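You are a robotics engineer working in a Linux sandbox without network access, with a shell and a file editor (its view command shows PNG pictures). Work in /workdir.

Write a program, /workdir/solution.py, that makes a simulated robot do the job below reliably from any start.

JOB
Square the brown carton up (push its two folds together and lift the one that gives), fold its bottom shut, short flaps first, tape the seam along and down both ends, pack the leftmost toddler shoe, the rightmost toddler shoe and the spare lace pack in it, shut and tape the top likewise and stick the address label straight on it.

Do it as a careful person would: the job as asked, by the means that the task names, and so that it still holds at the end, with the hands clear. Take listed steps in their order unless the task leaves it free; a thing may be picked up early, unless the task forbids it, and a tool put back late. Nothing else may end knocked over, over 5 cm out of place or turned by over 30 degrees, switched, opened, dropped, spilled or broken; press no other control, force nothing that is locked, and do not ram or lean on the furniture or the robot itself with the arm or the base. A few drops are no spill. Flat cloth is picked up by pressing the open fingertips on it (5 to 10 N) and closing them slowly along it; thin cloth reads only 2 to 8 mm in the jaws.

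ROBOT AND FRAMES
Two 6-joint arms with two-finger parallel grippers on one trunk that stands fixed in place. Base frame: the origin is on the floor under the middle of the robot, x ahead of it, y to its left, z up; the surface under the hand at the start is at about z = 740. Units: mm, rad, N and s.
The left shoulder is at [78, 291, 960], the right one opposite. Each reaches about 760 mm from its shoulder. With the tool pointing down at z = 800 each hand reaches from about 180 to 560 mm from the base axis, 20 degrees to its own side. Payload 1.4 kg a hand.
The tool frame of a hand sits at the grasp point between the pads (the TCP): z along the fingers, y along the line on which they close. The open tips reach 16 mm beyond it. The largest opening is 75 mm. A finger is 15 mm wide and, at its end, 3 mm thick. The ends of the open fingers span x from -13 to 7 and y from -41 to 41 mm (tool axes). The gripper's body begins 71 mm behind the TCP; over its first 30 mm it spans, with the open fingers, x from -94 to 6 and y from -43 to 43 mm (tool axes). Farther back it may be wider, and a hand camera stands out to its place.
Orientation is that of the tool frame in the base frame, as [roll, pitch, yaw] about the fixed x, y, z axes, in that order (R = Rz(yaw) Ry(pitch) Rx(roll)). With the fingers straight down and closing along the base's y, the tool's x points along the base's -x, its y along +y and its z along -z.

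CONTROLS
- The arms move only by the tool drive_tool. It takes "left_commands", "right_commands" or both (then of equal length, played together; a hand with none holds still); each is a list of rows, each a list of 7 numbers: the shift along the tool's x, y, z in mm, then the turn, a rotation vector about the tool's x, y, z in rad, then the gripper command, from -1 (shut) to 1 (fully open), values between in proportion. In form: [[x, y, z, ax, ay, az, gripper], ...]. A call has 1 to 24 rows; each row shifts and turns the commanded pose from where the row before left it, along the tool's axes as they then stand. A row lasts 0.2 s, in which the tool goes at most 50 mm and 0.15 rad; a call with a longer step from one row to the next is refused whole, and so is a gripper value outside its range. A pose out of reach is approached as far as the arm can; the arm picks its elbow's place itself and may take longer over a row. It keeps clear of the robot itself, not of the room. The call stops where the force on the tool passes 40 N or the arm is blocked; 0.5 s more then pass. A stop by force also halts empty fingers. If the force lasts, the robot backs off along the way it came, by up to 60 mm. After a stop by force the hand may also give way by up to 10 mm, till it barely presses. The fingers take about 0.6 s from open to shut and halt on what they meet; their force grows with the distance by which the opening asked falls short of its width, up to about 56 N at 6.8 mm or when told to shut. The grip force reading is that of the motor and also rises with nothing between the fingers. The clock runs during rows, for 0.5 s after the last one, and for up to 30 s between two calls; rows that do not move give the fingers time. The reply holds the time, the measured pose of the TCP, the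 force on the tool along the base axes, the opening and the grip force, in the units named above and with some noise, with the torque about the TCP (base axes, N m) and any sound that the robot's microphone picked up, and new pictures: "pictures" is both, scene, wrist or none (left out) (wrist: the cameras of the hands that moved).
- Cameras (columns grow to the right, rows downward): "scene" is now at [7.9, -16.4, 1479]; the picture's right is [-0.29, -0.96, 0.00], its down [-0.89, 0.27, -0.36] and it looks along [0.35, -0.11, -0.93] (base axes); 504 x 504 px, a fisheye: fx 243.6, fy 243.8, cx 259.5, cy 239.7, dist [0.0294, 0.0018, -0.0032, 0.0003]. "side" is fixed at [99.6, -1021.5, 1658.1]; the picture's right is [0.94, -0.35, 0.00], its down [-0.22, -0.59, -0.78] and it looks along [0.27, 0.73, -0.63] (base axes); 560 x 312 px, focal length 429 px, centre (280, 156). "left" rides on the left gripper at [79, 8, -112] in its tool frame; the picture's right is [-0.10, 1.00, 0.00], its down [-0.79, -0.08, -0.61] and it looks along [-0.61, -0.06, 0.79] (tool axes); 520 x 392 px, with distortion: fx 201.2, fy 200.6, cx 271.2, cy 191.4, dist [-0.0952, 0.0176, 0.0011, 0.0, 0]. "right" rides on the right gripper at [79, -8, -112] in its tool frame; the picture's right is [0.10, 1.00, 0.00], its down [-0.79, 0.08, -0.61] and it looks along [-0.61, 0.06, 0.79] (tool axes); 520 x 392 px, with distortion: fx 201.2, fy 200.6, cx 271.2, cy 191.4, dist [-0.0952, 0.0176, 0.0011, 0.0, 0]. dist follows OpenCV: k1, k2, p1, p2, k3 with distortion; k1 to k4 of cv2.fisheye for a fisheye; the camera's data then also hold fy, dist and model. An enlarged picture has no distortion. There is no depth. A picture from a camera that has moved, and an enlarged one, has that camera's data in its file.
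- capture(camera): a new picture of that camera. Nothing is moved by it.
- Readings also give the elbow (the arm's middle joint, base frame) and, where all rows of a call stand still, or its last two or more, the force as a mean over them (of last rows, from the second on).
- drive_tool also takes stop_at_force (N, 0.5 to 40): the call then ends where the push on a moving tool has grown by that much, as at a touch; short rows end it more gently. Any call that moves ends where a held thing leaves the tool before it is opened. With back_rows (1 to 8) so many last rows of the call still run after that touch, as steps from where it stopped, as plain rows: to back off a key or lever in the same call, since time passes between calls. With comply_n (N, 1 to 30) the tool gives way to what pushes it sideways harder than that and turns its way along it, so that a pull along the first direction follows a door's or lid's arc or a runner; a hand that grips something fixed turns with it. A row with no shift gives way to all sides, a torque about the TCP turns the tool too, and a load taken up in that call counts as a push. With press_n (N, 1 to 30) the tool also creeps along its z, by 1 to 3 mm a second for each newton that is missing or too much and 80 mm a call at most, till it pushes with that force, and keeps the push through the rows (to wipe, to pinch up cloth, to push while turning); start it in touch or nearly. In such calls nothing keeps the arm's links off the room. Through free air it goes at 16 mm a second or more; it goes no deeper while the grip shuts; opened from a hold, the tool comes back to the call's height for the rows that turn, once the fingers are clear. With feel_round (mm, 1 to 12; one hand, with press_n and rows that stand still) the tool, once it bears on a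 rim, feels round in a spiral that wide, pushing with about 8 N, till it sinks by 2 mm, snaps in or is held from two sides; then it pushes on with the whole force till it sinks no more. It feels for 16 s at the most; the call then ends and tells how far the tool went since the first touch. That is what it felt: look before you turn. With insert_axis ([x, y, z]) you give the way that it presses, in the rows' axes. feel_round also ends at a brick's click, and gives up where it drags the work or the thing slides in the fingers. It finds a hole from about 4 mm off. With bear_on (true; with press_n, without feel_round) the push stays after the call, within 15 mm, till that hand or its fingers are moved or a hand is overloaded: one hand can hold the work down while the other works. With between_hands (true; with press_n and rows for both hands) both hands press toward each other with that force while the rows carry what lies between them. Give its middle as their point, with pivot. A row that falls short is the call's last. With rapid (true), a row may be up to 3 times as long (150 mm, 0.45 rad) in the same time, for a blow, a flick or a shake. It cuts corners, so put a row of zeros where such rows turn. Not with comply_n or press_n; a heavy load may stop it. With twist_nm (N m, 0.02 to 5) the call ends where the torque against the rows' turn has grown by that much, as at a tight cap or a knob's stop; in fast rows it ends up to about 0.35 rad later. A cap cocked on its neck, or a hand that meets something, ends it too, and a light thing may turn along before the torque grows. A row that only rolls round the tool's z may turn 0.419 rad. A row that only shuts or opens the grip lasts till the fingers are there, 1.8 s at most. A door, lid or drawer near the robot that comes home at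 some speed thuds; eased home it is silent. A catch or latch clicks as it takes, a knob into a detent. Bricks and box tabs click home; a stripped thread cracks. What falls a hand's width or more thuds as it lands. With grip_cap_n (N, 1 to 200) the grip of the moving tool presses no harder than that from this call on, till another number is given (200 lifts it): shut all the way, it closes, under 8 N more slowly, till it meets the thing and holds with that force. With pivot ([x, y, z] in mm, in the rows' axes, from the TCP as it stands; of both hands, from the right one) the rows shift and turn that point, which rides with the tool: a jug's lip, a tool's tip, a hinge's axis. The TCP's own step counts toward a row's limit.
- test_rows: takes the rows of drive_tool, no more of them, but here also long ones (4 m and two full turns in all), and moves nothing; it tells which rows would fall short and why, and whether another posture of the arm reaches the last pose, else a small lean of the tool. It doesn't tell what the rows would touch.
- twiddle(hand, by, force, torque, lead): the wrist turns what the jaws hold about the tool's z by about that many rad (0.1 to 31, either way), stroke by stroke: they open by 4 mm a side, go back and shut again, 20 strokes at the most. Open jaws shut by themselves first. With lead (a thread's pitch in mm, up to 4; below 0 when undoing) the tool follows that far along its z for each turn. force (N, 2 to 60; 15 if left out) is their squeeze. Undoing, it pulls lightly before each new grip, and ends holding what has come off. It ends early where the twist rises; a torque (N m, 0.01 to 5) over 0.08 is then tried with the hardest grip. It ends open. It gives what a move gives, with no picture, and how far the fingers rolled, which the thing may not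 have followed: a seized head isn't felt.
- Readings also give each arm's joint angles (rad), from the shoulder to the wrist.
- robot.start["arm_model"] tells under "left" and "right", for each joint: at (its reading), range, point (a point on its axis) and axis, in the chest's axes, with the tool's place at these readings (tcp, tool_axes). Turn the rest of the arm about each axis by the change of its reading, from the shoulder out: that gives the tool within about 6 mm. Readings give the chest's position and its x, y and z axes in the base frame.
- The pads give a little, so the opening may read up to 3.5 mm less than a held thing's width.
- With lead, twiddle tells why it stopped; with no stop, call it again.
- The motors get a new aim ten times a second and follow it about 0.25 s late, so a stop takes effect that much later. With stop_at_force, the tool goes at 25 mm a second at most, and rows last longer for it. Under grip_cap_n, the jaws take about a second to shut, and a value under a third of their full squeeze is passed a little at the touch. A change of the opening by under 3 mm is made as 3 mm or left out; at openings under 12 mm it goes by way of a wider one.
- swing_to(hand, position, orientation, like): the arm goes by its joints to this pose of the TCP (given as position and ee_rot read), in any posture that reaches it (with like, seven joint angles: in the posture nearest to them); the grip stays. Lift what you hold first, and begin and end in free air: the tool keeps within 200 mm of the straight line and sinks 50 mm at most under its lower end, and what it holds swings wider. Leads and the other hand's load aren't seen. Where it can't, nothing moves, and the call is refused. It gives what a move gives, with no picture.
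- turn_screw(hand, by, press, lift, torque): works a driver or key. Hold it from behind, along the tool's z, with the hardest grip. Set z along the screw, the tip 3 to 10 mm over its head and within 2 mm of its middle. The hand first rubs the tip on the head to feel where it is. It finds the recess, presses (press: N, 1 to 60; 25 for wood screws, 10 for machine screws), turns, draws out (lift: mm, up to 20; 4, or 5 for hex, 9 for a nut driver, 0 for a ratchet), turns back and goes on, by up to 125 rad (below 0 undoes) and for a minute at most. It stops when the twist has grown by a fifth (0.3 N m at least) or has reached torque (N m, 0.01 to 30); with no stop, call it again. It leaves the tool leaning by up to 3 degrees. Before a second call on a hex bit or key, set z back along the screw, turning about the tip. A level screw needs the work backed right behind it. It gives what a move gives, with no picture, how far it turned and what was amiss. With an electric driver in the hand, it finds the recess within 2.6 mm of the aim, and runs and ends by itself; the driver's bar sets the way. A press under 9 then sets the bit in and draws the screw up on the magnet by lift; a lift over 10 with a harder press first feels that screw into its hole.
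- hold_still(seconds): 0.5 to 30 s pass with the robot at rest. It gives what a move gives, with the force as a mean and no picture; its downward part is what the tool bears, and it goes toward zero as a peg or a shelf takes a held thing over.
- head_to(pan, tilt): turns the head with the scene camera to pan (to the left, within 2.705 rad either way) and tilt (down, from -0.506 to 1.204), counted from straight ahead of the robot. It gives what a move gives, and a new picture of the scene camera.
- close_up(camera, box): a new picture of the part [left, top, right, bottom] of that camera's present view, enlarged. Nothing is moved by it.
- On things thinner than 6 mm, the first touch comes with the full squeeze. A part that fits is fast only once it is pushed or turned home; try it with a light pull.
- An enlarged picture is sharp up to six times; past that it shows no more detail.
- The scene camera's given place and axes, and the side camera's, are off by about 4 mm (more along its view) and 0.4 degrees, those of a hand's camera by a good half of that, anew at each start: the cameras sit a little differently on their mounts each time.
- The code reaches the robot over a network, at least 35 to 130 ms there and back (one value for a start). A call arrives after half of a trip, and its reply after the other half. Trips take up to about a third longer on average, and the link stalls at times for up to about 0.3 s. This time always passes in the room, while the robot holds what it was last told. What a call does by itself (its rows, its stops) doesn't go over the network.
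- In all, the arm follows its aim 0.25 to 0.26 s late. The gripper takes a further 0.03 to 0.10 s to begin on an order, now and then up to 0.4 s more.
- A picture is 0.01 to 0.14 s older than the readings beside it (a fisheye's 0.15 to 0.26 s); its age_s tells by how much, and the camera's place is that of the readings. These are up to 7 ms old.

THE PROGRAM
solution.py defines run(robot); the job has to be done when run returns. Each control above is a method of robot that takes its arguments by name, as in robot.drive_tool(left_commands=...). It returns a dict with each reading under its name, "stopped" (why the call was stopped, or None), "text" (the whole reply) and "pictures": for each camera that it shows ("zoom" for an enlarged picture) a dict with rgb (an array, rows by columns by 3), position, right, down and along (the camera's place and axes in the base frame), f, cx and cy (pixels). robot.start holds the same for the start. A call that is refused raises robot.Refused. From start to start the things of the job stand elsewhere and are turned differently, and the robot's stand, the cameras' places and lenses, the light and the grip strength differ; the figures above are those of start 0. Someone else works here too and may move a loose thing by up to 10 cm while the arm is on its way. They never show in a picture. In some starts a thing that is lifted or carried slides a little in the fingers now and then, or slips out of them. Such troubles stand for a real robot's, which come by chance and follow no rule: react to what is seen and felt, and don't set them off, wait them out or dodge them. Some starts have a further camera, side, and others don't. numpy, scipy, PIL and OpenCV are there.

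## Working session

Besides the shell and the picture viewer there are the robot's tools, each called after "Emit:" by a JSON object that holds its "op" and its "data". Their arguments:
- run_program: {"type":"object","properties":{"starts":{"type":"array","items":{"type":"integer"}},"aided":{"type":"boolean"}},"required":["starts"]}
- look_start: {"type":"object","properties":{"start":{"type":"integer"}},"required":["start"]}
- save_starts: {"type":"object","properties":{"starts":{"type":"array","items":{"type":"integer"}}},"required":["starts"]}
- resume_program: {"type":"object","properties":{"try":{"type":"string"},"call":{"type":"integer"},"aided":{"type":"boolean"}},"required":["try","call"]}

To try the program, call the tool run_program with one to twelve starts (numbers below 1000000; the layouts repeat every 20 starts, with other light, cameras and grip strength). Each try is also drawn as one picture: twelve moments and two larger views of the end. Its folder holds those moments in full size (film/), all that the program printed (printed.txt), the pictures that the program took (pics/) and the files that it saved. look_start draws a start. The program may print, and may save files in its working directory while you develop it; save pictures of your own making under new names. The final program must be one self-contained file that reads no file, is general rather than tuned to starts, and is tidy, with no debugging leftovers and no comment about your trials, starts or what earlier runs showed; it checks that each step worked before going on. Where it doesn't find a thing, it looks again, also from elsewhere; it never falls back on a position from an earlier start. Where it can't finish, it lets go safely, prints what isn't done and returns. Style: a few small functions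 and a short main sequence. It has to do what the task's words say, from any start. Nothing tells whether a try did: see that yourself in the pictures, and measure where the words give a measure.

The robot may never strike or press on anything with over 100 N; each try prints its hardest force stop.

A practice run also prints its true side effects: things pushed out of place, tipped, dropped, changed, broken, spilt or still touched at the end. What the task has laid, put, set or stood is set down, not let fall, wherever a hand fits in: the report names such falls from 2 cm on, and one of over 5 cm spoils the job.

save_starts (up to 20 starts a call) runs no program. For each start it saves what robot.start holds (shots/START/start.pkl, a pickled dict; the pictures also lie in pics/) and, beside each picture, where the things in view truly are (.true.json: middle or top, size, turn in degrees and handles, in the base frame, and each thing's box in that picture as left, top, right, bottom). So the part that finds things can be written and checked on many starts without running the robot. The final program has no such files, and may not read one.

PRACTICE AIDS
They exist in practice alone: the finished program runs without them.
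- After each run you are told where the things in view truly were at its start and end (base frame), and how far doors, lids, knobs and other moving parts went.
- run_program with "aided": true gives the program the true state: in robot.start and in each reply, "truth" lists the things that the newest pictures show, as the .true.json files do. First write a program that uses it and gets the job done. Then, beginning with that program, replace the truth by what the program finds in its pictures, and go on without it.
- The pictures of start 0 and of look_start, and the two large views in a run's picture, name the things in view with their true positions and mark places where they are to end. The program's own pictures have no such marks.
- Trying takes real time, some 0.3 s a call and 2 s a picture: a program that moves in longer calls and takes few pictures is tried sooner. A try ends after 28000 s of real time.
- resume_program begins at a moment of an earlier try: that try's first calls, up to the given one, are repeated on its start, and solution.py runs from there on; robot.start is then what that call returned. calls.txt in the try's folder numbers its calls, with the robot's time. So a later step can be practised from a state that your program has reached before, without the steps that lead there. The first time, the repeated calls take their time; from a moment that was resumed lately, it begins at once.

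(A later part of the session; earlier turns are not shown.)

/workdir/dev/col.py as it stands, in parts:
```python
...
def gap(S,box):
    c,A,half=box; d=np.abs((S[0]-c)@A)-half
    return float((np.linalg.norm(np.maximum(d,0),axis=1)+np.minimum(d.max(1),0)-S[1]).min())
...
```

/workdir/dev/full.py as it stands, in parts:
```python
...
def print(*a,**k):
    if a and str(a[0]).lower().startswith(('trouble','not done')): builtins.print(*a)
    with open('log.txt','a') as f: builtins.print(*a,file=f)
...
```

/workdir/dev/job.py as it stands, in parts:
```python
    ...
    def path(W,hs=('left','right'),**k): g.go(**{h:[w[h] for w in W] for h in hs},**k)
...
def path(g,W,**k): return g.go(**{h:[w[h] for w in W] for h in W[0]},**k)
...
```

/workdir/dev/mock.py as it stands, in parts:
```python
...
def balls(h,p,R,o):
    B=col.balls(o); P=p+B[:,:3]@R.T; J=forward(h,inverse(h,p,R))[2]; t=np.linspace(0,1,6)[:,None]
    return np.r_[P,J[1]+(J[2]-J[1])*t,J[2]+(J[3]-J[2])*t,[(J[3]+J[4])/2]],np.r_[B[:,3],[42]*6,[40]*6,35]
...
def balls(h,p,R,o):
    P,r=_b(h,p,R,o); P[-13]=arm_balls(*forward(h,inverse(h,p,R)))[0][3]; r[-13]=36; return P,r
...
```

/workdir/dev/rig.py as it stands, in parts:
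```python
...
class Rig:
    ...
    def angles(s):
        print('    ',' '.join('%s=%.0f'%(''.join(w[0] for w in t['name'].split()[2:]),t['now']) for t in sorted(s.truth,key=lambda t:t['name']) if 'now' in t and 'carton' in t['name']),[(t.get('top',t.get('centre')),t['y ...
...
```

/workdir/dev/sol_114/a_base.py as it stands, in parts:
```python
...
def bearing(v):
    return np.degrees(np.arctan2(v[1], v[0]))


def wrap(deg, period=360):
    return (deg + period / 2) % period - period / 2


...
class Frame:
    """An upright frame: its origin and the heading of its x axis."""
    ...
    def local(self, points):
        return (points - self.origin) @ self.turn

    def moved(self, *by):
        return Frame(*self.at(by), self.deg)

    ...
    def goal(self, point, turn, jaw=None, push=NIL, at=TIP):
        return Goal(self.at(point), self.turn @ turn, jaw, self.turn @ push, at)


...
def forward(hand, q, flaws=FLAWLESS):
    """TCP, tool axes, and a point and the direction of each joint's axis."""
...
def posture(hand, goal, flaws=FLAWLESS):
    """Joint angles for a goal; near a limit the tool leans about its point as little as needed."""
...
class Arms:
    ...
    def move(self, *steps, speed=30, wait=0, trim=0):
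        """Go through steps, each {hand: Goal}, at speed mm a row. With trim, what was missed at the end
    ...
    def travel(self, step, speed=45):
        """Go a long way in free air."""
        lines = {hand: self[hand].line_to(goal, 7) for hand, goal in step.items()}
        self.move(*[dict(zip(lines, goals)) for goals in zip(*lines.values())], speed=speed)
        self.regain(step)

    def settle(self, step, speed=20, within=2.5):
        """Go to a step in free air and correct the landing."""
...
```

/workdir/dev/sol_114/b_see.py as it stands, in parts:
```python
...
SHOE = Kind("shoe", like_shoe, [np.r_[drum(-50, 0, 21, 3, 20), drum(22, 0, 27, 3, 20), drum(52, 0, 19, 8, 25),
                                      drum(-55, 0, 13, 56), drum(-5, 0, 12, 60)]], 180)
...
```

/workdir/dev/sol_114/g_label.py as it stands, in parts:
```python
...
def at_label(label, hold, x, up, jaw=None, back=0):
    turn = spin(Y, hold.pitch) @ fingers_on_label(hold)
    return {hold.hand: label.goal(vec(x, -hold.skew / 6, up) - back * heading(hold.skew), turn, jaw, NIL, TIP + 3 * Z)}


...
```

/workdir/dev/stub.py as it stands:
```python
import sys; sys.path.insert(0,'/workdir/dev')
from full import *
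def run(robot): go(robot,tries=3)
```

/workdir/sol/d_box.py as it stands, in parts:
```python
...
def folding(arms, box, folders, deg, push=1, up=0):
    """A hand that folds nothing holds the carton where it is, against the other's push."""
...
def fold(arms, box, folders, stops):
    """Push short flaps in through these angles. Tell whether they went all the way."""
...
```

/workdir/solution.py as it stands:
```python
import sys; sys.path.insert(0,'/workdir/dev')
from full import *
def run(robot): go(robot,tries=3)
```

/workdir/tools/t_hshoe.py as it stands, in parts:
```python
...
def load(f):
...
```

```bash
cd /workdir && tools/e <<'E'
fn(D,'fold','''def fold(arms, box, folders, stops):
    """Push short flaps in through these angles. Tell whether they went all the way."""
    def push(*angles):
        arms.move(*[folding(arms, box, folders, angle) for angle in angles], speed=10, trim=6, wait=8 * (deg > 155))
        for hand, side, *_ in (folder(deg) for folder in folders):
            outward = box.turn @ (Z * cos(deg) - side * sin(deg))       # pushed hard that way, a tip slips off the flap
            arms[hand].trim = arms[hand].trim - outward * max(0, arms[hand].trim @ outward - 2)
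        return max(np.linalg.norm(arms[hand].miss()) for hand in SIDE)
    arms.travel(folding(arms, box, folders, stops[0] - 4, 0, 60))
    arms.settle(folding(arms, box, folders, stops[0], 0), within=4)
    for last, deg in zip(stops, stops[1:]):
        miss = push((last + deg) / 2, deg)
        for _ in range(3):
            if deg < 60 and miss > 7:
                miss = push(deg)
        log("fold", deg, *[(h[0], (arms[h].miss() @ box.turn).round(), ((arms[h].goal.push + arms[h].trim) @ box.turn).round(1)) for h in SIDE])
    spy("box")
    return miss < 32
''')
sub(P,'''    arms.move(at(x + 6, y, up - 3), speed=8, wait=1, trim=2)
''','''    home = x + 12 * (kind is SHOE)
    arms.move(at(x + 6, y, up + 12), at(home + 6, y, up + 8), at(home + 6, y, up - 3), speed=8, wait=1, trim=2)
''')
sub(P,'''    arms.move(at(x, y, 60), at(x, 0, 85), at(x, 0, 200), speed=15)''','''    arms.move(at(home, y, 60), at(home, 0, 85), at(x, 0, 200), speed=15)''')
E
grep -n "def label_in" -A32 sol/b_see.py; for r in 114_start272 114_start269 110_start229 110_start232; do echo $r; tools/l $r '== 19' '== 21'; done
```

```text
lint done
389:    def label_in(self, hold):
390-        """How far to the side of the fingertips the label's middle line is, and how it is turned in them."""
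391-        arm, picture = self.arms[hold.hand], self.look(self.box.origin + TOP * Z, 60)
392-        top = picture.cover([self.box.at(block(-116, 116, -81, 81, TOP, TOP))])
393-
394-        def shape(x, y, deg, droop):
395-            turn = arm.turn @ fingers_on_label(hold).T @ spin(Z, deg) @ spin(Y, droop)
396-            return [arm.place() + (SHEET + [x, y, 0]) @ turn.T]
397-        meant = vec(-PINCH, hold.skew / 6, 0, 12)
398-        fit, match = picture.fit(lambda p: like_paper(p) * top, shape, meant, vec(8, 8, 4, 4), trust=10)
399-        seen("held", picture, (fit, hold, self.box), 1, match)
400-        if match < 0.3 and arm.opening < PAPER:
401-            raise Trouble("the label isn't in the hand")
402-        return (fit if match > 0.6 else meant)[1:3]
403-
404-    def survey(self):
405-        """Find where the table ends and where the leaflet stands."""
406-        things = np.array([thing.origin for kind in (SHOE, PACK, LABEL) for thing in self.places[kind.name]])
407-        self.corner = table_corner(self.look(vec(480, 100, TABLE), 115), things, self.places[FLAT.name][0].deg + 90)
408-        print("   corner", *self.corner.origin.round(), round(self.corner.deg))
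409-        WALLS[:] = [self.corner]
410-        picture = self.look(vec(580, -330, TABLE), 120)
411-        paper = (abs(picture.warm - 13) < 9) & (picture.light > 0) & ~picture.hidden
412-        self.leaflet = cv2.blur(picture.sample(paper, MAP), (9, 9)) > 0.42
413-        self.chart()
414-
415-    def chart(self):
416-        """Map how far each place of the table is from the leaflet and the things."""
417-        taken = self.leaflet.astype("uint8")
418-        for kind, shape in ((SHOE, SHOE.shape), (PACK, PACK.shape), (LABEL, [FEEDER]), (GUN, WHOLE_GUN)):
419-            for part in (thing.at(part) for thing in self.places[kind.name] for part in shape):
420-                cv2.fillConvexPoly(taken, cv2.convexHull(cells(part)), 1)
421-        self.clear = CELL * (cv2.distanceTransform(1 - taken, cv2.DIST_L2, 5) - cv2.distanceTransform(taken, cv2.DIST_L2, 5))
114_start272
== 19tape: call 659 t1213
 Hold hand= right skew=60 camera=-90 dip=36 pitch=10 
 label from -1 -3 17 0.5 0.77
 opening -41.0 0.0
 label -45 -23 130 -8 31 892.0 952.0 
 held 35.5 18.6 -7.4 13.4 0.81
 label 15 -44 127 8 60 867.0 972.0 
 label 10 -51 70 -9 1 845.0 880.0 
 label 3 -50 54 -8 1 845.0 846.0 
 label 2 -50 54 -8 1 845.0 846.0 
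 box 429 -179 792 -48 th90 ft89 q1.00/0.66
== 20stick_label: call 702 t1293
 label 2 -50 54 -8 1 845.0 846.0 
== 21press_label: call 719 t1334
114_start269
== 19tape: call 602 t1082
 Hold hand= right skew=60 camera=-90 dip=36 pitch=10 
 label from -5 -8 16 -0.1 0.75
 opening -41.0 0.2
 label -37 -17 131 7 33 891.0 955.0 
 held 47.1 22.7 2.8 10.7 0.80
 label 21 -45 127 12 59 870.0 969.0 
 label 17 -50 70 2 2 845.0 878.0 
 label 9 -51 54 2 0 845.0 847.0 
 label 9 -50 54 3 0 845.0 847.0 
 box 415 -211 792 -52 th89 ft90 lt90 q1.00/0.66
== 20stick_label: call 646 t1169
 label 9 -50 54 3 0 845.0 847.0 
 box 415 -211 792 -52 th89 ft90 lt90 q1.00/0.65
== 21press_label: call 663 t1209
110_start229
== 19tape: call 614 t1147
 Hold hand= right skew=60 camera=-90 dip=36 pitch=10 
 label from -4 -9 14 0.3 0.73
 opening -41.0 0.0
 label -38 -14 131 4 33 892.0 955.0 
 held 48.8 24.6 0.9 12.2 0.79
 label 19 -43 126 7 59 868.0 969.0 
 label 15 -51 69 -6 0 845.0 878.0 
 label 8 -50 53 -7 0 845.0 845.0 
 ! 648 right hand row 2: the arm would meet the robot s body; short by 4.0 mm and 0.017 rad 
 label 8 -50 53 -7 0 845.0 845.0 
 box 411 -208 792 -51 th89 ft90 lt90 q1.00/0.66
== 20stick_label: call 655 t1235
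 label 8 -50 53 -7 0 845.0 845.0 
== 21press_label: call 672 t1276
110_start232
== 19tape: call 598 t1100
 Hold hand= right skew=60 camera=-90 dip=36 pitch=10 
 label from -3 -4 17 0.3 0.76
 opening -41.0 0.3
 label -45 -28 136 -14 28 902.0 954.0 
 held 36.3 21.6 -13.1 12.4 0.87
 label 13 -48 132 0 59 874.0 973.0 
 label 8 -50 73 -2 9 845.0 884.0 
 label -1 -51 58 -1 8 845.0 854.0 
 label -2 -50 54 -1 1 845.0 846.0 
 box 429 -181 792 -47 th90 ft89 q1.00/0.66
== 20stick_label: call 638 t1174
 label -2 -50 54 -1 1 845.0 847.0 
== 21press_label: call 655 t1214
```

```bash
cd /workdir && cat > tools/t_lab.py <<'E'
import sys; sys.path.insert(0,'/workdir/dev')
from mock import *
for st in ((410,-210,-51),(430,-180,-48)):
  box=Frame(*st[:2],ON_BOTTOM,st[2])
  for dx in (0,30,55):
    for pitch in (38,48,58):
      print(st[0],'dx',dx,'pitch',pitch,end=' ')
      for skew in (57,67):
        hold=Hold('right',skew,-90,0,pitch); top=box.moved(dx,-41-20+skew/6,TOP); print('|',end=' ')
        for x,up in((-10,76),(-20,54),(-36,15)):
            g=at_label(top,hold,x,up)['right']; q=posture('right',g); p,R=forward('right',q)[:2]
            e=np.degrees(Rotation.from_matrix(R@g.turn.T).as_rotvec())@box.turn
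            B=balls('right',p,R,0); gp=col.gap((B[0][14:],B[1][14:]),(box.origin,box.turn,vec(123,88,TOP)))
            print(e.round().astype(int),end='')
        print(' g%d'%gp,end=' ')
      print()
E
python3 tools/t_lab.py
```

```text
410 dx 0 pitch 38 | [-2  1 -1][-6  3 -2][-10   4  -6] g37 | [-8  4  0][-12   6  -1][-18   7  -5] g43 
410 dx 0 pitch 48 | [0 0 0][-2  1  0][-8  3 -2] g42 | [-4  2  0][-8  4  1][-15   6  -1] g46 
410 dx 0 pitch 58 | [0 0 0][0 0 0][-5  2  0] g45 | [0 0 0][-5  2  1][-12   5   2] g47 
410 dx 30 pitch 38 | [-1  1  0][-5  3 -1][-10   5  -4] g39 | [-6  3  1][-10   5   1][-17   8   1] g44 
410 dx 30 pitch 48 | [0 0 0][-1  0  0][-7  3 -1] g42 | [-2  1  0][-6  3  1][-12   6   2] g45 
410 dx 30 pitch 58 | [0 0 0][0 0 0][-3  1  0] g44 | [0 0 0][-2  1  1][-8  4  3] g45 
410 dx 55 pitch 38 | [0 0 0][-3  2  0][-9  5 -2] g39 | [-3  2  1][-7  4  2][-13   8   3] g43 
410 dx 55 pitch 48 | [0 0 0][0 0 0][-5  3  0] g41 | [0 0 0][-3  2  1][-9  5  3] g43 
410 dx 55 pitch 58 | [0 0 0][0 0 0][0 0 0] g42 | [0 0 0][0 0 0][-5  3  2] g43 
430 dx 0 pitch 38 | [0 0 0][-2  1 -1][-6  2 -3] g34 | [-4  2  0][-8  4 -1][-14   5  -4] g40 
430 dx 0 pitch 48 | [0 0 0][0 0 0][-3  1 -1] g39 | [-1  0  0][-5  2  0][-11   4  -1] g42 
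430 dx 0 pitch 58 | [0 0 0][0 0 0][0 0 0] g42 | [0 0 0][-1  0  0][-8  3  1] g44 
430 dx 30 pitch 38 | [0 0 0][0 0 0][-5  2 -2] g35 | [-2  1  0][-6  3  0][-12   6  -1] g40 
430 dx 30 pitch 48 | [0 0 0][0 0 0][-2  1  0] g38 | [0 0 0][-2  1  0][-8  4  1] g41 
430 dx 30 pitch 58 | [0 0 0][0 0 0][0 0 0] g41 | [0 0 0][0 0 0][-4  2  1] g42 
430 dx 55 pitch 38 | [0 0 0][0 0 0][-3  2 -1] g34 | [0 0 0][-3  2  1][-9  5  1] g39 
430 dx 55 pitch 48 | [0 0 0][0 0 0][0 0 0] g37 | [0 0 0][0 0 0][-4  2  1] g39 
430 dx 55 pitch 58 | [0 0 0][0 0 0][0 0 0] g41 | [0 0 0][0 0 0][0 0 0] g39 
```

```bash
cd /workdir && python3 - <<'E'
import sys; sys.path.insert(0,'/workdir/dev')
from full import *
for r in ('114_start272','114_start269','110_start229','110_start232'):
    print(r); F=None
    fs=sorted(glob.glob('runs/%s/d_*_spy.pkl'%r))[-7:-2]
    for f in fs:
        d=pickle.load(open(f,'rb'))
        if 'c' not in d: continue
        F=Frame(*d['c'],wrap(bearing(d['a'])+60,180)-60)
        L=[t for t in d['truth'] if t['name']=='address label']
        p,R,o=d['arms']['right']; Rl=F.turn.T@R
        if r=='114_start272' and f==fs[1]: print(L)
        print('  ',f[-11:-8],'tip',F.local(p+R@TIP).round(),'fingers hd %.0f dip %.0f'%(bearing(Rl[:,2]),np.degrees(np.arcsin(-Rl[2,2]))),'padnormal',(Rl[:,1]*100).round(),o,'|',L and (F.local(vec(*L[0]['centre'])).round(),round(wrap(L[0]['yaw']+90-F.deg,180)),L[0]['tilt'],L[0].get('size')))
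E
```

```text
114_start272
   680 tip [-82. -40. 156.] fingers hd 63 dip 6 padnormal [-21.  -1. -98.] 0.0 | (array([-45., -23., 130.]), -8, 31, [76.0, 114.0, 0.0])
[{'name': 'address label', 'centre': [409.0, -219.0, 919.0], 'size': [76.0, 114.0, 0.0], 'yaw': -129.0, 'tilt': 60, 'foot_top_z': [867.0, 972.0]}]
   686 tip [ -4. -65. 169.] fingers hd 79 dip 17 padnormal [-75.  -7. -66.] 0.0 | (array([ 15., -44., 127.]), 8, 60, [76.0, 114.0, 0.0])
   688 tip [-30. -70.  73.] fingers hd 80 dip 22 padnormal [-76. -13. -64.] 0.0 | (array([ 10., -51.,  70.]), -9, 1, [76.0, 114.0, 0.0])
   695 tip [ -58. -113.   82.] fingers hd 82 dip 30 padnormal [-78. -23. -58.] 14.0 | (array([  3., -50.,  54.]), -8, 1, [76.0, 114.0, 0.0])
   700 tip [  71. -428.  240.] fingers hd -17 dip 77 padnormal [29. 96.  0.] 14.0 | (array([  2., -50.,  54.]), -8, 1, [76.0, 114.0, 0.0])
114_start269
   622 tip [-85. -42. 156.] fingers hd 59 dip 10 padnormal [-24.  -6. -97.] 0.2 | (array([-37., -17., 131.]), 7, 33, [76.0, 114.0, 0.0])
   629 tip [ -7. -71. 169.] fingers hd 71 dip 24 padnormal [-74.  -7. -66.] 0.2 | (array([ 21., -45., 127.]), 12, 59, [76.0, 114.0, 0.0])
   631 tip [-33. -75.  76.] fingers hd 71 dip 30 padnormal [-77. -12. -63.] 0.2 | (array([ 17., -50.,  70.]), 2, 2, [76.0, 114.0, 0.0])
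   639 tip [ -65. -116.   86.] fingers hd 72 dip 33 padnormal [-78. -17. -61.] 14.2 | (array([  9., -51.,  54.]), 2, 0, [76.0, 114.0, 0.0])
   644 tip [  81. -389.  240.] fingers hd -17 dip 79 padnormal [24. 97. -1.] 14.2 | (array([  9., -50.,  54.]), 3, 0, [76.0, 114.0, 0.0])
110_start229
   633 tip [-86. -38. 156.] fingers hd 59 dip 9 padnormal [-22.  -4. -97.] 0.0 | (array([-38., -14., 131.]), 4, 33, [76.0, 114.0, 0.0])
   638 tip [ -8. -68. 168.] fingers hd 68 dip 23 padnormal [-75.  -1. -66.] 0.0 | (array([ 19., -43., 126.]), 7, 59, [76.0, 114.0, 0.0])
   640 tip [-33. -71.  74.] fingers hd 69 dip 30 padnormal [-77.  -9. -63.] 0.0 | (array([ 15., -51.,  69.]), -6, 0, [76.0, 114.0, 0.0])
   647 tip [ -70. -108.   85.] fingers hd 66 dip 32 padnormal [-78.  -8. -62.] 14.0 | (array([  8., -50.,  53.]), -7, 0, [76.0, 114.0, 0.0])
   653 tip [  84. -388.  237.] fingers hd -13 dip 80 padnormal [25. 97.  1.] 14.0 | (array([  8., -50.,  53.]), -7, 0, [76.0, 114.0, 0.0])
110_start232
   618 tip [-84. -41. 157.] fingers hd 61 dip 6 padnormal [-21.  -0. -98.] 0.3 | (array([-45., -28., 136.]), -14, 28, [76.0, 114.0, 0.0])
   623 tip [ -7. -68. 170.] fingers hd 79 dip 13 padnormal [-75.  -2. -66.] 0.3 | (array([ 13., -48., 132.]), 0, 59, [76.0, 114.0, 0.0])
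   625 tip [-33. -67.  77.] fingers hd 82 dip 22 padnormal [-78. -14. -61.] 0.3 | (array([  8., -50.,  73.]), -2, 9, [76.0, 114.0, 0.0])
   631 tip [ -63. -113.   81.] fingers hd 83 dip 30 padnormal [-80. -22. -55.] 14.3 | (array([ -1., -51.,  58.]), -1, 8, [76.0, 114.0, 0.0])
   636 tip [  63. -425.  238.] fingers hd -15 dip 78 padnormal [30. 95.  1.] 14.3 | (array([ -2., -50.,  54.]), -1, 1, [76.0, 114.0, 0.0])
```

```bash
cd /workdir && tools/e <<'E'
sub(G,'''    arms.travel(at_label(top, hold, -9, 140, 0), 20)
    arms.settle(at_label(top, hold, -9, 112), speed=10)
''','''    ahead = 1.8 * (hold.pitch - 38)       # the steeper it hangs, the nearer to the hand its end comes down
    arms.travel(at_label(top, hold, ahead - 9, 140, 0), 20)
    arms.settle(at_label(top, hold, ahead - 9, 112), speed=10)
''')
sub(G,'''    arms.move(*[at_label(top, hold, x, up) for x, up in ((-10, 76), (-20, 54), (-30, 32), (-36, 15))], speed=6)
''','''    arms.move(*[at_label(top, hold, x + ahead * (up - 15) / 70, up) for x, up in ((-10, 76), (-20, 54), (-30, 32), (-36, 15))], speed=6)
''')
E
python3 tools/t_all.py 3,11,12,15,20 9 12 2 && cp dev/stub.py solution.py
```

```text
lint done
9/3 (380,-218,740,-95) | 9/12 fetch g0/44/4          lean-l 10@14 | 9/20 (430,-180,794,-48)('right', 60, -90, 36, 10)          lean-r 12@5 | 
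12/3 (396,-170,740,-95) lean-l 12@0 | 12/12 fetch fetch g0/44/3             lean-l 23@0 | 12/20 (430,-180,794,-48)('right', 60, -90, 36, 10)             lean-r 11@15 | 
2/3 (316,-298,740,-90) l-shoe -17@24 lean-r 10@27 | 2/11 lean-r 15@0 | 2/12  g0/36/3   lean-l 13@6 | 2/20 (390,-235,794,-55)('left', -15, 90, 0, 15)   | 
```

Emit:
{"op": "run_program", "data": {"starts": [302,304,305,309,312,313,329,332,311,310,315,316], "aided": true}}

```text
start 302: the program ran to its end; ended at 1325 s after 754 calls; force stops 0; side effects: none; picture: runs/115_start302/film.png
truly, at the start (base frame, mm): toddler shoe middle [526.0, -23.0, 771.0], turned -140.0 degrees; brown carton inside top [263.0, -156.0, 828.0], turned -143.0 degrees; toddler shoe middle [455.0, -77.0, 771.0], turned -146.0 degrees; spare lace pack middle [412.0, 104.0, 754.0], turned 46.0 degrees; address label middle [584.0, -180.0, 815.0], turned -143.0 degrees; brown carton front top flap middle [347.0, -266.0, 742.0], turned to 0.0 degrees (shut 90.0, open 0.0); brown carton left top flap middle [372.0, -241.0, 749.0], turned to 0.0 degrees (shut 90.0, open 0.0); brown carton left wall middle [318.0, -170.0, 749.0], turned to 2.0 degrees (shut 90.0, open 0.0); brown carton back top flap middle [212.0, -369.0, 752.0], turned to 0.0 degrees (shut 90.0, open 0.0); brown carton back wall middle [155.0, -294.0, 752.0], turned to 178.0 degrees (shut 90.0, open 0.0); brown carton left bottom flap middle [263.0, -98.0, 749.0], turned to 0.0 degrees (shut 90.0, open 0.0); brown carton front bottom flap middle [233.0, -116.0, 742.0], turned to 0.0 degrees (shut 90.0, open 0.0); brown carton back bottom flap middle [98.0, -220.0, 752.0], turned to 0.0 degrees (shut 90.0, open 0.0); label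 feeder middle [599.0, -201.0, 777.0], turned -143.0 degrees; carton leaflet middle [482.0, -583.0, 873.0], turned -143.0 degrees
truly, at the end (base frame, mm): brown carton middle [316.0, -289.0, 792.0], turned 125.0 degrees; toddler shoe middle [453.0, -255.0, 779.0], turned -151.0 degrees; brown carton inside top [388.0, -240.0, 748.0], turned 125.0 degrees; toddler shoe middle [380.0, -303.0, 779.0], turned -149.0 degrees; spare lace pack middle [436.0, -302.0, 780.0], turned -56.0 degrees; address label middle [353.0, -265.0, 845.0], turned -145.0 degrees; red tape gun middle [52.0, -607.0, 769.0], turned 33.0 degrees; brown carton front top flap middle [352.0, -265.0, 843.0], turned to 89.6 degrees (shut 90.0, open 0.0); brown carton left top flap middle [433.0, -305.0, 839.0], turned to 89.9 degrees (shut 90.0, open 0.0); carton leaflet middle [497.0, -592.0, 873.0], turned -145.0 degrees; brown carton left wall middle [457.0, -340.0, 792.0], turned to 90.2 degrees (shut 90.0, open 0.0); brown carton right top flap middle [343.0, -175.0, 839.0], turned to 89.9 degrees (shut 90.0, open 0.0); brown carton front bottom flap middle [352.0, -265.0, 742.0], turned to 90.0 degrees (shut 90.0, open 0.0); brown carton back top flap middle [424.0, -216.0, 843.0], turned to 90.2 degrees (shut 90.0, open 0.0); brown carton left bottom flap middle [433.0, -305.0, 745.0], turned to 89.7 degrees (shut 90.0, open 0.0)
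truly, parts that move: brown carton front top flap turns from 90 (shut) to 0 (open) degrees: 0 at the start, -4 to 89.7 on the way, 89.6 at the end; brown carton left top flap turns from 90 (shut) to 0 (open) degrees: 0 at the start, -12.1 to 103.3 on the way, 89.9 at the end; brown carton left wall turns from 90 (shut) to 0 (open) degrees: 2 at the start, 2 to 135 on the way, 90.2 at the end; brown carton back top flap turns from 90 (shut) to 0 (open) degrees: 0 at the start, -2.1 to 90.3 on the way, 90.2 at the end; brown carton back wall turns from 90 (shut) to 0 (open) degrees: 178 at the start, 45 to 178 on the way, 89.8 at the end; brown carton left bottom flap turns from 90 (shut) to 0 (open) degrees: 0 at the start, 0 to 161.4 on the way, 89.7 at the end; brown carton front bottom flap turns from 90 (shut) to 0 (open) degrees: 0 at the start, 0 to 90.3 on the way, 90 at the end; brown carton back bottom flap turns from 90 (shut) to 0 (open) degrees: 0 at the start, -30 to 90.3 on the way, 90 at the end
Trouble: no tape ran off at the carton's left end

start 304: the program ran to its end; ended at 1174 s after 670 calls; force stops 0; side effects: none; picture: runs/115_start304/film.png
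truly, at the start (base frame, mm): toddler shoe middle [625.0, 13.0, 771.0], turned -142.0 degrees; brown carton inside top [355.0, -106.0, 828.0], turned -145.0 degrees; toddler shoe middle [551.0, -38.0, 771.0], turned -148.0 degrees; spare lace pack middle [563.0, 138.0, 754.0], turned -80.0 degrees; address label middle [675.0, -147.0, 815.0], turned -145.0 degrees; brown carton back wall middle [241.0, -239.0, 752.0], turned to 178.0 degrees (shut 90.0, open 0.0); brown carton back bottom flap middle [187.0, -162.0, 752.0], turned to 0.0 degrees (shut 90.0, open 0.0); brown carton left bottom flap middle [359.0, -49.0, 749.0], turned to 0.0 degrees (shut 90.0, open 0.0); brown carton front bottom flap middle [327.0, -66.0, 742.0], turned to 0.0 degrees (shut 90.0, open 0.0); brown carton left wall middle [409.0, -123.0, 749.0], turned to 2.0 degrees (shut 90.0, open 0.0); brown carton back top flap middle [294.0, -317.0, 752.0], turned to 0.0 degrees (shut 90.0, open 0.0); brown carton front top flap middle [434.0, -220.0, 742.0], turned to 0.0 degrees (shut 90.0, open 0.0); brown carton left top flap middle [460.0, -197.0, 749.0], turned to 0.0 degrees (shut 90.0, open 0.0)
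truly, at the end (base frame, mm): brown carton middle [366.0, -245.0, 792.0], turned 132.0 degrees; toddler shoe middle [488.0, -194.0, 778.0], turned -130.0 degrees; brown carton inside top [431.0, -187.0, 748.0], turned 132.0 degrees; toddler shoe middle [430.0, -243.0, 778.0], turned -137.0 degrees; spare lace pack middle [486.0, -239.0, 784.0], turned -43.0 degrees; address label middle [403.0, -221.0, 845.0], turned -136.0 degrees; red tape gun middle [104.0, -550.0, 769.0], turned 34.0 degrees; brown carton front top flap middle [398.0, -216.0, 843.0], turned to 89.8 degrees (shut 90.0, open 0.0); shoe wipe middle [-105.0, -617.0, 747.0], its own corners [[-107.0, -607.0, 749.0], [-111.0, -618.0, 744.0], [-103.0, -629.0, 746.0], [-99.0, -622.0, 741.0]], 49% lying open; carton leaflet middle [553.0, -544.0, 873.0], turned -145.0 degrees
truly, parts that move: brown carton back wall turns from 90 (shut) to 0 (open) degrees: 178 at the start, 45 to 178 on the way, 90.8 at the end; brown carton back bottom flap turns from 90 (shut) to 0 (open) degrees: 0 at the start, -29.3 to 90.3 on the way, 90 at the end; brown carton left bottom flap turns from 90 (shut) to 0 (open) degrees: 0 at the start, 0 to 158.1 on the way, 89.7 at the end; brown carton front bottom flap turns from 90 (shut) to 0 (open) degrees: 0 at the start, 0 to 90 on the way, 90 at the end; brown carton left wall turns from 90 (shut) to 0 (open) degrees: 2 at the start, 2 to 135 on the way, 89.2 at the end; brown carton back top flap turns from 90 (shut) to 0 (open) degrees: 0 at the start, -1.2 to 90.3 on the way, 90.2 at the end; brown carton front top flap turns from 90 (shut) to 0 (open) degrees: 0 at the start, -4.2 to 89.9 on the way, 89.8 at the end; brown carton left top flap turns from 90 (shut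) to 0 (open) degrees: 0 at the start, -11.1 to 102.6 on the way, 89.9 at the end

start 305: the program ran to its end; ended at 1232 s after 684 calls; force stops 0; side effects: none; picture: runs/115_start305/film.png
truly, at the start (base frame, mm): toddler shoe middle [539.0, -40.0, 771.0], turned -136.0 degrees; brown carton inside top [283.0, -187.0, 828.0], turned -139.0 degrees; toddler shoe middle [471.0, -98.0, 771.0], turned -142.0 degrees; spare lace pack middle [561.0, 63.0, 754.0], turned -48.0 degrees; address label middle [605.0, -194.0, 815.0], turned -139.0 degrees; brown carton left bottom flap middle [281.0, -130.0, 749.0], turned to 0.0 degrees (shut 90.0, open 0.0); brown carton left wall middle [339.0, -198.0, 749.0], turned to 2.0 degrees (shut 90.0, open 0.0); brown carton front bottom flap middle [251.0, -150.0, 742.0], turned to 0.0 degrees (shut 90.0, open 0.0); brown carton left top flap middle [398.0, -266.0, 749.0], turned to 0.0 degrees (shut 90.0, open 0.0); brown carton front top flap middle [374.0, -292.0, 742.0], turned to 0.0 degrees (shut 90.0, open 0.0); brown carton back wall middle [183.0, -331.0, 752.0], turned to 178.0 degrees (shut 90.0, open 0.0); brown carton back top flap middle [245.0, -403.0, 752.0], turned to 0.0 degrees (shut 90.0, open 0.0); brown carton back bottom flap middle [122.0, -260.0, 752.0], turned to 0.0 degrees (shut 90.0, open 0.0); brown carton right top flap middle [215.0, -423.0, 745.0], turned to -0.0 degrees (shut 90.0, open 0.0); label feeder middle [622.0, -214.0, 777.0], turned -139.0 degrees
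truly, at the end (base frame, mm): brown carton middle [295.0, -305.0, 792.0], turned 121.0 degrees; toddler shoe middle [423.0, -278.0, 778.0], turned -149.0 degrees; brown carton inside top [369.0, -261.0, 748.0], turned 121.0 degrees; toddler shoe middle [361.0, -315.0, 779.0], turned -154.0 degrees; spare lace pack middle [412.0, -322.0, 787.0], turned -61.0 degrees; address label middle [341.0, -293.0, 845.0], turned -147.0 degrees; red tape gun middle [83.0, -650.0, 769.0], turned 39.0 degrees; brown carton front top flap middle [332.0, -283.0, 843.0], turned to 90.1 degrees (shut 90.0, open 0.0); brown carton left top flap middle [408.0, -327.0, 839.0], turned to 89.9 degrees (shut 90.0, open 0.0); brown carton left wall middle [431.0, -364.0, 792.0], turned to 89.1 degrees (shut 90.0, open 0.0); brown carton right top flap middle [328.0, -192.0, 837.0], turned to 93.2 degrees (shut 90.0, open 0.0); brown carton back top flap middle [405.0, -236.0, 843.0], turned to 90.2 degrees (shut 90.0, open 0.0); brown carton left bottom flap middle [408.0, -327.0, 745.0], turned to 89.7 degrees (shut 90.0, open 0.0); carton leaflet middle [527.0, -602.0, 873.0], turned -139.0 degrees
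truly, parts that move: brown carton left bottom flap turns from 90 (shut) to 0 (open) degrees: 0 at the start, 0 to 162.2 on the way, 89.7 at the end; brown carton left wall turns from 90 (shut) to 0 (open) degrees: 2 at the start, 2 to 135 on the way, 89.1 at the end; brown carton front bottom flap turns from 90 (shut) to 0 (open) degrees: 0 at the start, 0 to 90.4 on the way, 90 at the end; brown carton left top flap turns from 90 (shut) to 0 (open) degrees: 0 at the start, -12.2 to 100.9 on the way, 89.9 at the end; brown carton front top flap turns from 90 (shut) to 0 (open) degrees: 0 at the start, -2.2 to 90.3 on the way, 90.1 at the end; brown carton back wall turns from 90 (shut) to 0 (open) degrees: 178 at the start, 45 to 178 on the way, 90.9 at the end; brown carton back top flap turns from 90 (shut) to 0 (open) degrees: 0 at the start, -1.2 to 90.3 on the way, 90.2 at the end; brown carton back bottom flap turns from 90 (shut) to 0 (open) degrees: 0 at the start, -29.8 to 90.3 on the way, 90 at the end

start 309: the program ran to its end; ended at 1222 s after 670 calls; force stops 0; side effects: none; picture: runs/115_start309/film.png
truly, at the start (base frame, mm): toddler shoe middle [691.0, -25.0, 771.0], turned -150.0 degrees; brown carton inside top [324.0, -48.0, 828.0], turned -142.0 degrees; toddler shoe middle [583.0, -84.0, 771.0], turned -173.0 degrees; spare lace pack middle [580.0, 84.0, 754.0], turned -132.0 degrees; address label middle [711.0, -232.0, 815.0], turned -180.0 degrees; brown carton back top flap middle [277.0, -262.0, 752.0], turned to 0.0 degrees (shut 90.0, open 0.0); brown carton left bottom flap middle [323.0, 10.0, 749.0], turned to 0.0 degrees (shut 90.0, open 0.0); brown carton front bottom flap middle [293.0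, -9.0, 742.0], turned to 0.0 degrees (shut 90.0, open 0.0); brown carton back wall middle [219.0, -188.0, 752.0], turned to 178.0 degrees (shut 90.0, open 0.0); brown carton front top flap middle [410.0, -156.0, 742.0], turned to 0.0 degrees (shut 90.0, open 0.0); brown carton left top flap middle [435.0, -131.0, 749.0], turned to 0.0 degrees (shut 90.0, open 0.0); brown carton left wall middle [379.0, -61.0, 749.0], turned to 2.0 degrees (shut 90.0, open 0.0); brown carton back bottom flap middle [160.0, -115.0, 752.0], turned to 0.0 degrees (shut 90.0, open 0.0); red tape gun middle [248.0, -510.0, 769.0], turned 21.0 degrees; label feeder middle [711.0, -258.0, 777.0], turned -180.0 degrees
truly, at the end (base frame, mm): brown carton middle [338.0, -260.0, 792.0], turned 127.0 degrees; toddler shoe middle [465.0, -224.0, 779.0], turned -151.0 degrees; brown carton inside top [407.0, -208.0, 748.0], turned 127.0 degrees; toddler shoe middle [408.0, -264.0, 779.0], turned -149.0 degrees; spare lace pack middle [456.0, -266.0, 790.0], turned 123.0 degrees; address label middle [382.0, -245.0, 846.0], turned -142.0 degrees; red tape gun middle [255.0, -511.0, 769.0], turned 21.0 degrees; brown carton front top flap middle [373.0, -234.0, 843.0], turned to 89.5 degrees (shut 90.0, open 0.0); shoe wipe middle [-85.0, -610.0, 747.0], its own corners [[-87.0, -600.0, 749.0], [-91.0, -610.0, 744.0], [-84.0, -622.0, 746.0], [-79.0, -615.0, 741.0]], 49% lying open; brown carton left top flap middle [454.0, -270.0, 839.0], turned to 89.9 degrees (shut 90.0, open 0.0)
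truly, parts that move: brown carton back top flap turns from 90 (shut) to 0 (open) degrees: 0 at the start, -1.3 to 90.3 on the way, 90.2 at the end; brown carton left bottom flap turns from 90 (shut) to 0 (open) degrees: 0 at the start, 0 to 163.6 on the way, 89.7 at the end; brown carton front bottom flap turns from 90 (shut) to 0 (open) degrees: 0 at the start, -1.3 to 90.4 on the way, 90 at the end; brown carton back wall turns from 90 (shut) to 0 (open) degrees: 178 at the start, 45 to 178 on the way, 90.8 at the end; brown carton front top flap turns from 90 (shut) to 0 (open) degrees: 0 at the start, -0.6 to 89.6 on the way, 89.5 at the end; brown carton left top flap turns from 90 (shut) to 0 (open) degrees: 0 at the start, -12.4 to 97.5 on the way, 89.9 at the end; brown carton left wall turns from 90 (shut) to 0 (open) degrees: 2 at the start, 2 to 135 on the way, 89.2 at the end; brown carton back bottom flap turns from 90 (shut) to 0 (open) degrees: 0 at the start, -28.8 to 90.3 on the way, 90 at the end

start 312: the program ran to its end; ended at 1285 s after 721 calls; force stops 0; side effects: none; picture: runs/115_start312/film.png
truly, at the start (base frame, mm): toddler shoe middle [754.0, 61.0, 771.0], turned -154.0 degrees; brown carton inside top [477.0, -117.0, 828.0], turned -149.0 degrees; toddler shoe middle [647.0, -16.0, 771.0], turned -147.0 degrees; spare lace pack middle [623.0, 146.0, 754.0], turned -81.0 degrees; address label middle [765.0, -127.0, 815.0], turned -135.0 degrees; brown carton back bottom flap middle [306.0, -163.0, 752.0], turned to 0.0 degrees (shut 90.0, open 0.0); brown carton right bottom flap middle [278.0, -184.0, 745.0], turned to -0.0 degrees (shut 90.0, open 0.0); brown carton back wall middle [354.0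, -243.0, 752.0], turned to 178.0 degrees (shut 90.0, open 0.0); brown carton front bottom flap middle [451.0, -75.0, 742.0], turned to 0.0 degrees (shut 90.0, open 0.0); brown carton back top flap middle [403.0, -324.0, 752.0], turned to 0.0 degrees (shut 90.0, open 0.0); brown carton left bottom flap middle [483.0, -60.0, 749.0], turned to 0.0 degrees (shut 90.0, open 0.0); brown carton left wall middle [530.0, -137.0, 749.0], turned to 2.0 degrees (shut 90.0, open 0.0); brown carton front top flap middle [548.0, -236.0, 742.0], turned to 0.0 degrees (shut 90.0, open 0.0); red tape gun middle [231.0, -458.0, 769.0], turned 11.0 degrees; brown carton left top flap middle [576.0, -214.0, 749.0], turned to 0.0 degrees (shut 90.0, open 0.0)
truly, at the end (base frame, mm): brown carton middle [363.0, -233.0, 792.0], turned 130.0 degrees; toddler shoe middle [490.0, -188.0, 779.0], turned -144.0 degrees; brown carton inside top [429.0, -177.0, 748.0], turned 130.0 degrees; toddler shoe middle [434.0, -236.0, 779.0], turned -140.0 degrees; spare lace pack middle [484.0, -234.0, 796.0], turned -47.0 degrees; address label middle [397.0, -215.0, 846.0], turned -135.0 degrees; red tape gun middle [231.0, -468.0, 769.0], turned 10.0 degrees; shoe wipe middle [-50.0, -538.0, 747.0], its own corners [[-51.0, -528.0, 749.0], [-56.0, -539.0, 744.0], [-48.0, -550.0, 746.0], [-44.0, -543.0, 741.0]], 49% lying open; yellow tub middle [-21.0, -700.0, 767.0], turned -58.0 degrees; brown carton front top flap middle [396.0, -205.0, 844.0], turned to 89.4 degrees (shut 90.0, open 0.0)
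truly, parts that move: brown carton back bottom flap turns from 90 (shut) to 0 (open) degrees: 0 at the start, -25.9 to 90.3 on the way, 90 at the end; brown carton right bottom flap turns from 90 (shut) to 0 (open) degrees: -0 at the start, -3 to 160.2 on the way, 89.7 at the end; brown carton back wall turns from 90 (shut) to 0 (open) degrees: 178 at the start, 45 to 178 on the way, 90.7 at the end; brown carton front bottom flap turns from 90 (shut) to 0 (open) degrees: 0 at the start, -2.4 to 90 on the way, 90 at the end; brown carton back top flap turns from 90 (shut) to 0 (open) degrees: 0 at the start, -2.1 to 90.3 on the way, 90.2 at the end; brown carton left bottom flap turns from 90 (shut) to 0 (open) degrees: 0 at the start, 0 to 158.7 on the way, 89.7 at the end; brown carton left wall turns from 90 (shut) to 0 (open) degrees: 2 at the start, 2 to 135 on the way, 89.3 at the end; brown carton front top flap turns from 90 (shut) to 0 (open) degrees: 0 at the start, -0.8 to 89.5 on the way, 89.4 at the end
Trouble: an arm fell short

start 313: the program ran to its end; ended at 1240 s after 696 calls; force stops 0; side effects: none; picture: runs/115_start313/film.png
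truly, at the start (base frame, mm): brown carton middle [396.0, 23.0, 742.0], turned -75.0 degrees; toddler shoe middle [363.0, 347.0, 771.0], turned -113.0 degrees; brown carton inside top [353.0, 11.0, 828.0], turned -75.0 degrees; toddler shoe middle [344.0, 223.0, 771.0], turned -93.0 degrees; spare lace pack middle [221.0, 252.0, 754.0], turned 59.0 degrees; address label middle [562.0, 134.0, 815.0], turned -97.0 degrees; brown carton left bottom flap middle [300.0, 33.0, 749.0], turned to 0.0 degrees (shut 90.0, open 0.0); brown carton front bottom flap middle [305.0, -2.0, 742.0], turned to 0.0 degrees (shut 90.0, open 0.0); brown carton left wall middle [387.0, 57.0, 749.0], turned to 2.0 degrees (shut 90.0, open 0.0); brown carton back bottom flap middle [349.0, -166.0, 752.0], turned to 0.0 degrees (shut 90.0, open 0.0); brown carton back wall middle [440.0, -142.0, 752.0], turned to 178.0 degrees (shut 90.0, open 0.0); brown carton left top flap middle [474.0, 80.0, 749.0], turned to 0.0 degrees (shut 90.0, open 0.0); brown carton front top flap middle [487.0, 47.0, 742.0], turned to 0.0 degrees (shut 90.0, open 0.0); brown carton back top flap middle [530.0, -118.0, 752.0], turned to 0.0 degrees (shut 90.0, open 0.0); label feeder middle [588.0, 131.0, 777.0], turned -97.0 degrees
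truly, at the end (base frame, mm): brown carton middle [366.0, -149.0, 792.0], turned 138.0 degrees; toddler shoe middle [478.0, -88.0, 779.0], turned -135.0 degrees; toddler shoe middle [433.0, -137.0, 779.0], turned -131.0 degrees; spare lace pack middle [484.0, -138.0, 800.0], turned -41.0 degrees; address label middle [396.0, -115.0, 845.0], turned -132.0 degrees; brown carton right wall middle [334.0, -2.0, 792.0], turned to 89.1 degrees (shut 90.0, open 0.0); shoe wipe middle [378.0, -657.0, 747.0], its own corners [[369.0, -652.0, 749.0], [375.0, -662.0, 744.0], [388.0, -664.0, 746.0], [385.0, -656.0, 741.0]], 49% lying open; brown carton right top flap middle [366.0, -30.0, 839.0], turned to 89.9 degrees (shut 90.0, open 0.0)
truly, parts that move: brown carton left bottom flap turns from 90 (shut) to 0 (open) degrees: 0 at the start, 0 to 164.9 on the way, 89.7 at the end; brown carton front bottom flap turns from 90 (shut) to 0 (open) degrees: 0 at the start, -3.5 to 90.5 on the way, 90 at the end; brown carton left wall turns from 90 (shut) to 0 (open) degrees: 2 at the start, 2 to 135 on the way, 89.1 at the end; brown carton back bottom flap turns from 90 (shut) to 0 (open) degrees: 0 at the start, -28.5 to 90.4 on the way, 90 at the end; brown carton back wall turns from 90 (shut) to 0 (open) degrees: 178 at the start, 45 to 178 on the way, 90.9 at the end; brown carton left top flap turns from 90 (shut) to 0 (open) degrees: 0 at the start, -11.6 to 95.9 on the way, 89.9 at the end; brown carton front top flap turns from 90 (shut) to 0 (open) degrees: 0 at the start, -1.2 to 90.3 on the way, 90.1 at the end; brown carton back top flap turns from 90 (shut) to 0 (open) degrees: 0 at the start, -0.4 to 90.3 on the way, 90.2 at the end
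Trouble: the left flap doesn't go down

start 329: the program ran to its end; ended at 1253 s after 683 calls; force stops 0; side effects: none; picture: runs/115_start329/film.png
truly, at the start (base frame, mm): toddler shoe middle [691.0, -25.0, 771.0], turned -150.0 degrees; brown carton inside top [324.0, -48.0, 828.0], turned -142.0 degrees; toddler shoe middle [583.0, -84.0, 771.0], turned -173.0 degrees; spare lace pack middle [580.0, 84.0, 754.0], turned -132.0 degrees; address label middle [711.0, -232.0, 815.0], turned -180.0 degrees; brown carton back wall middle [219.0, -188.0, 752.0], turned to 178.0 degrees (shut 90.0, open 0.0); brown carton left bottom flap middle [323.0, 10.0, 749.0], turned to 0.0 degrees (shut 90.0, open 0.0); brown carton back top flap middle [277.0, -262.0, 752.0], turned to 0.0 degrees (shut 90.0, open 0.0); brown carton left wall middle [379.0, -61.0, 749.0], turned to 2.0 degrees (shut 90.0, open 0.0); brown carton front top flap middle [410.0, -156.0, 742.0], turned to 0.0 degrees (shut 90.0, open 0.0); brown carton front bottom flap middle [293.0, -9.0, 742.0], turned to 0.0 degrees (shut 90.0, open 0.0); brown carton back bottom flap middle [160.0, -115.0, 752.0], turned to 0.0 degrees (shut 90.0, open 0.0); brown carton left top flap middle [435.0, -131.0, 749.0], turned to 0.0 degrees (shut 90.0, open 0.0); red tape gun middle [248.0, -510.0, 769.0], turned 21.0 degrees
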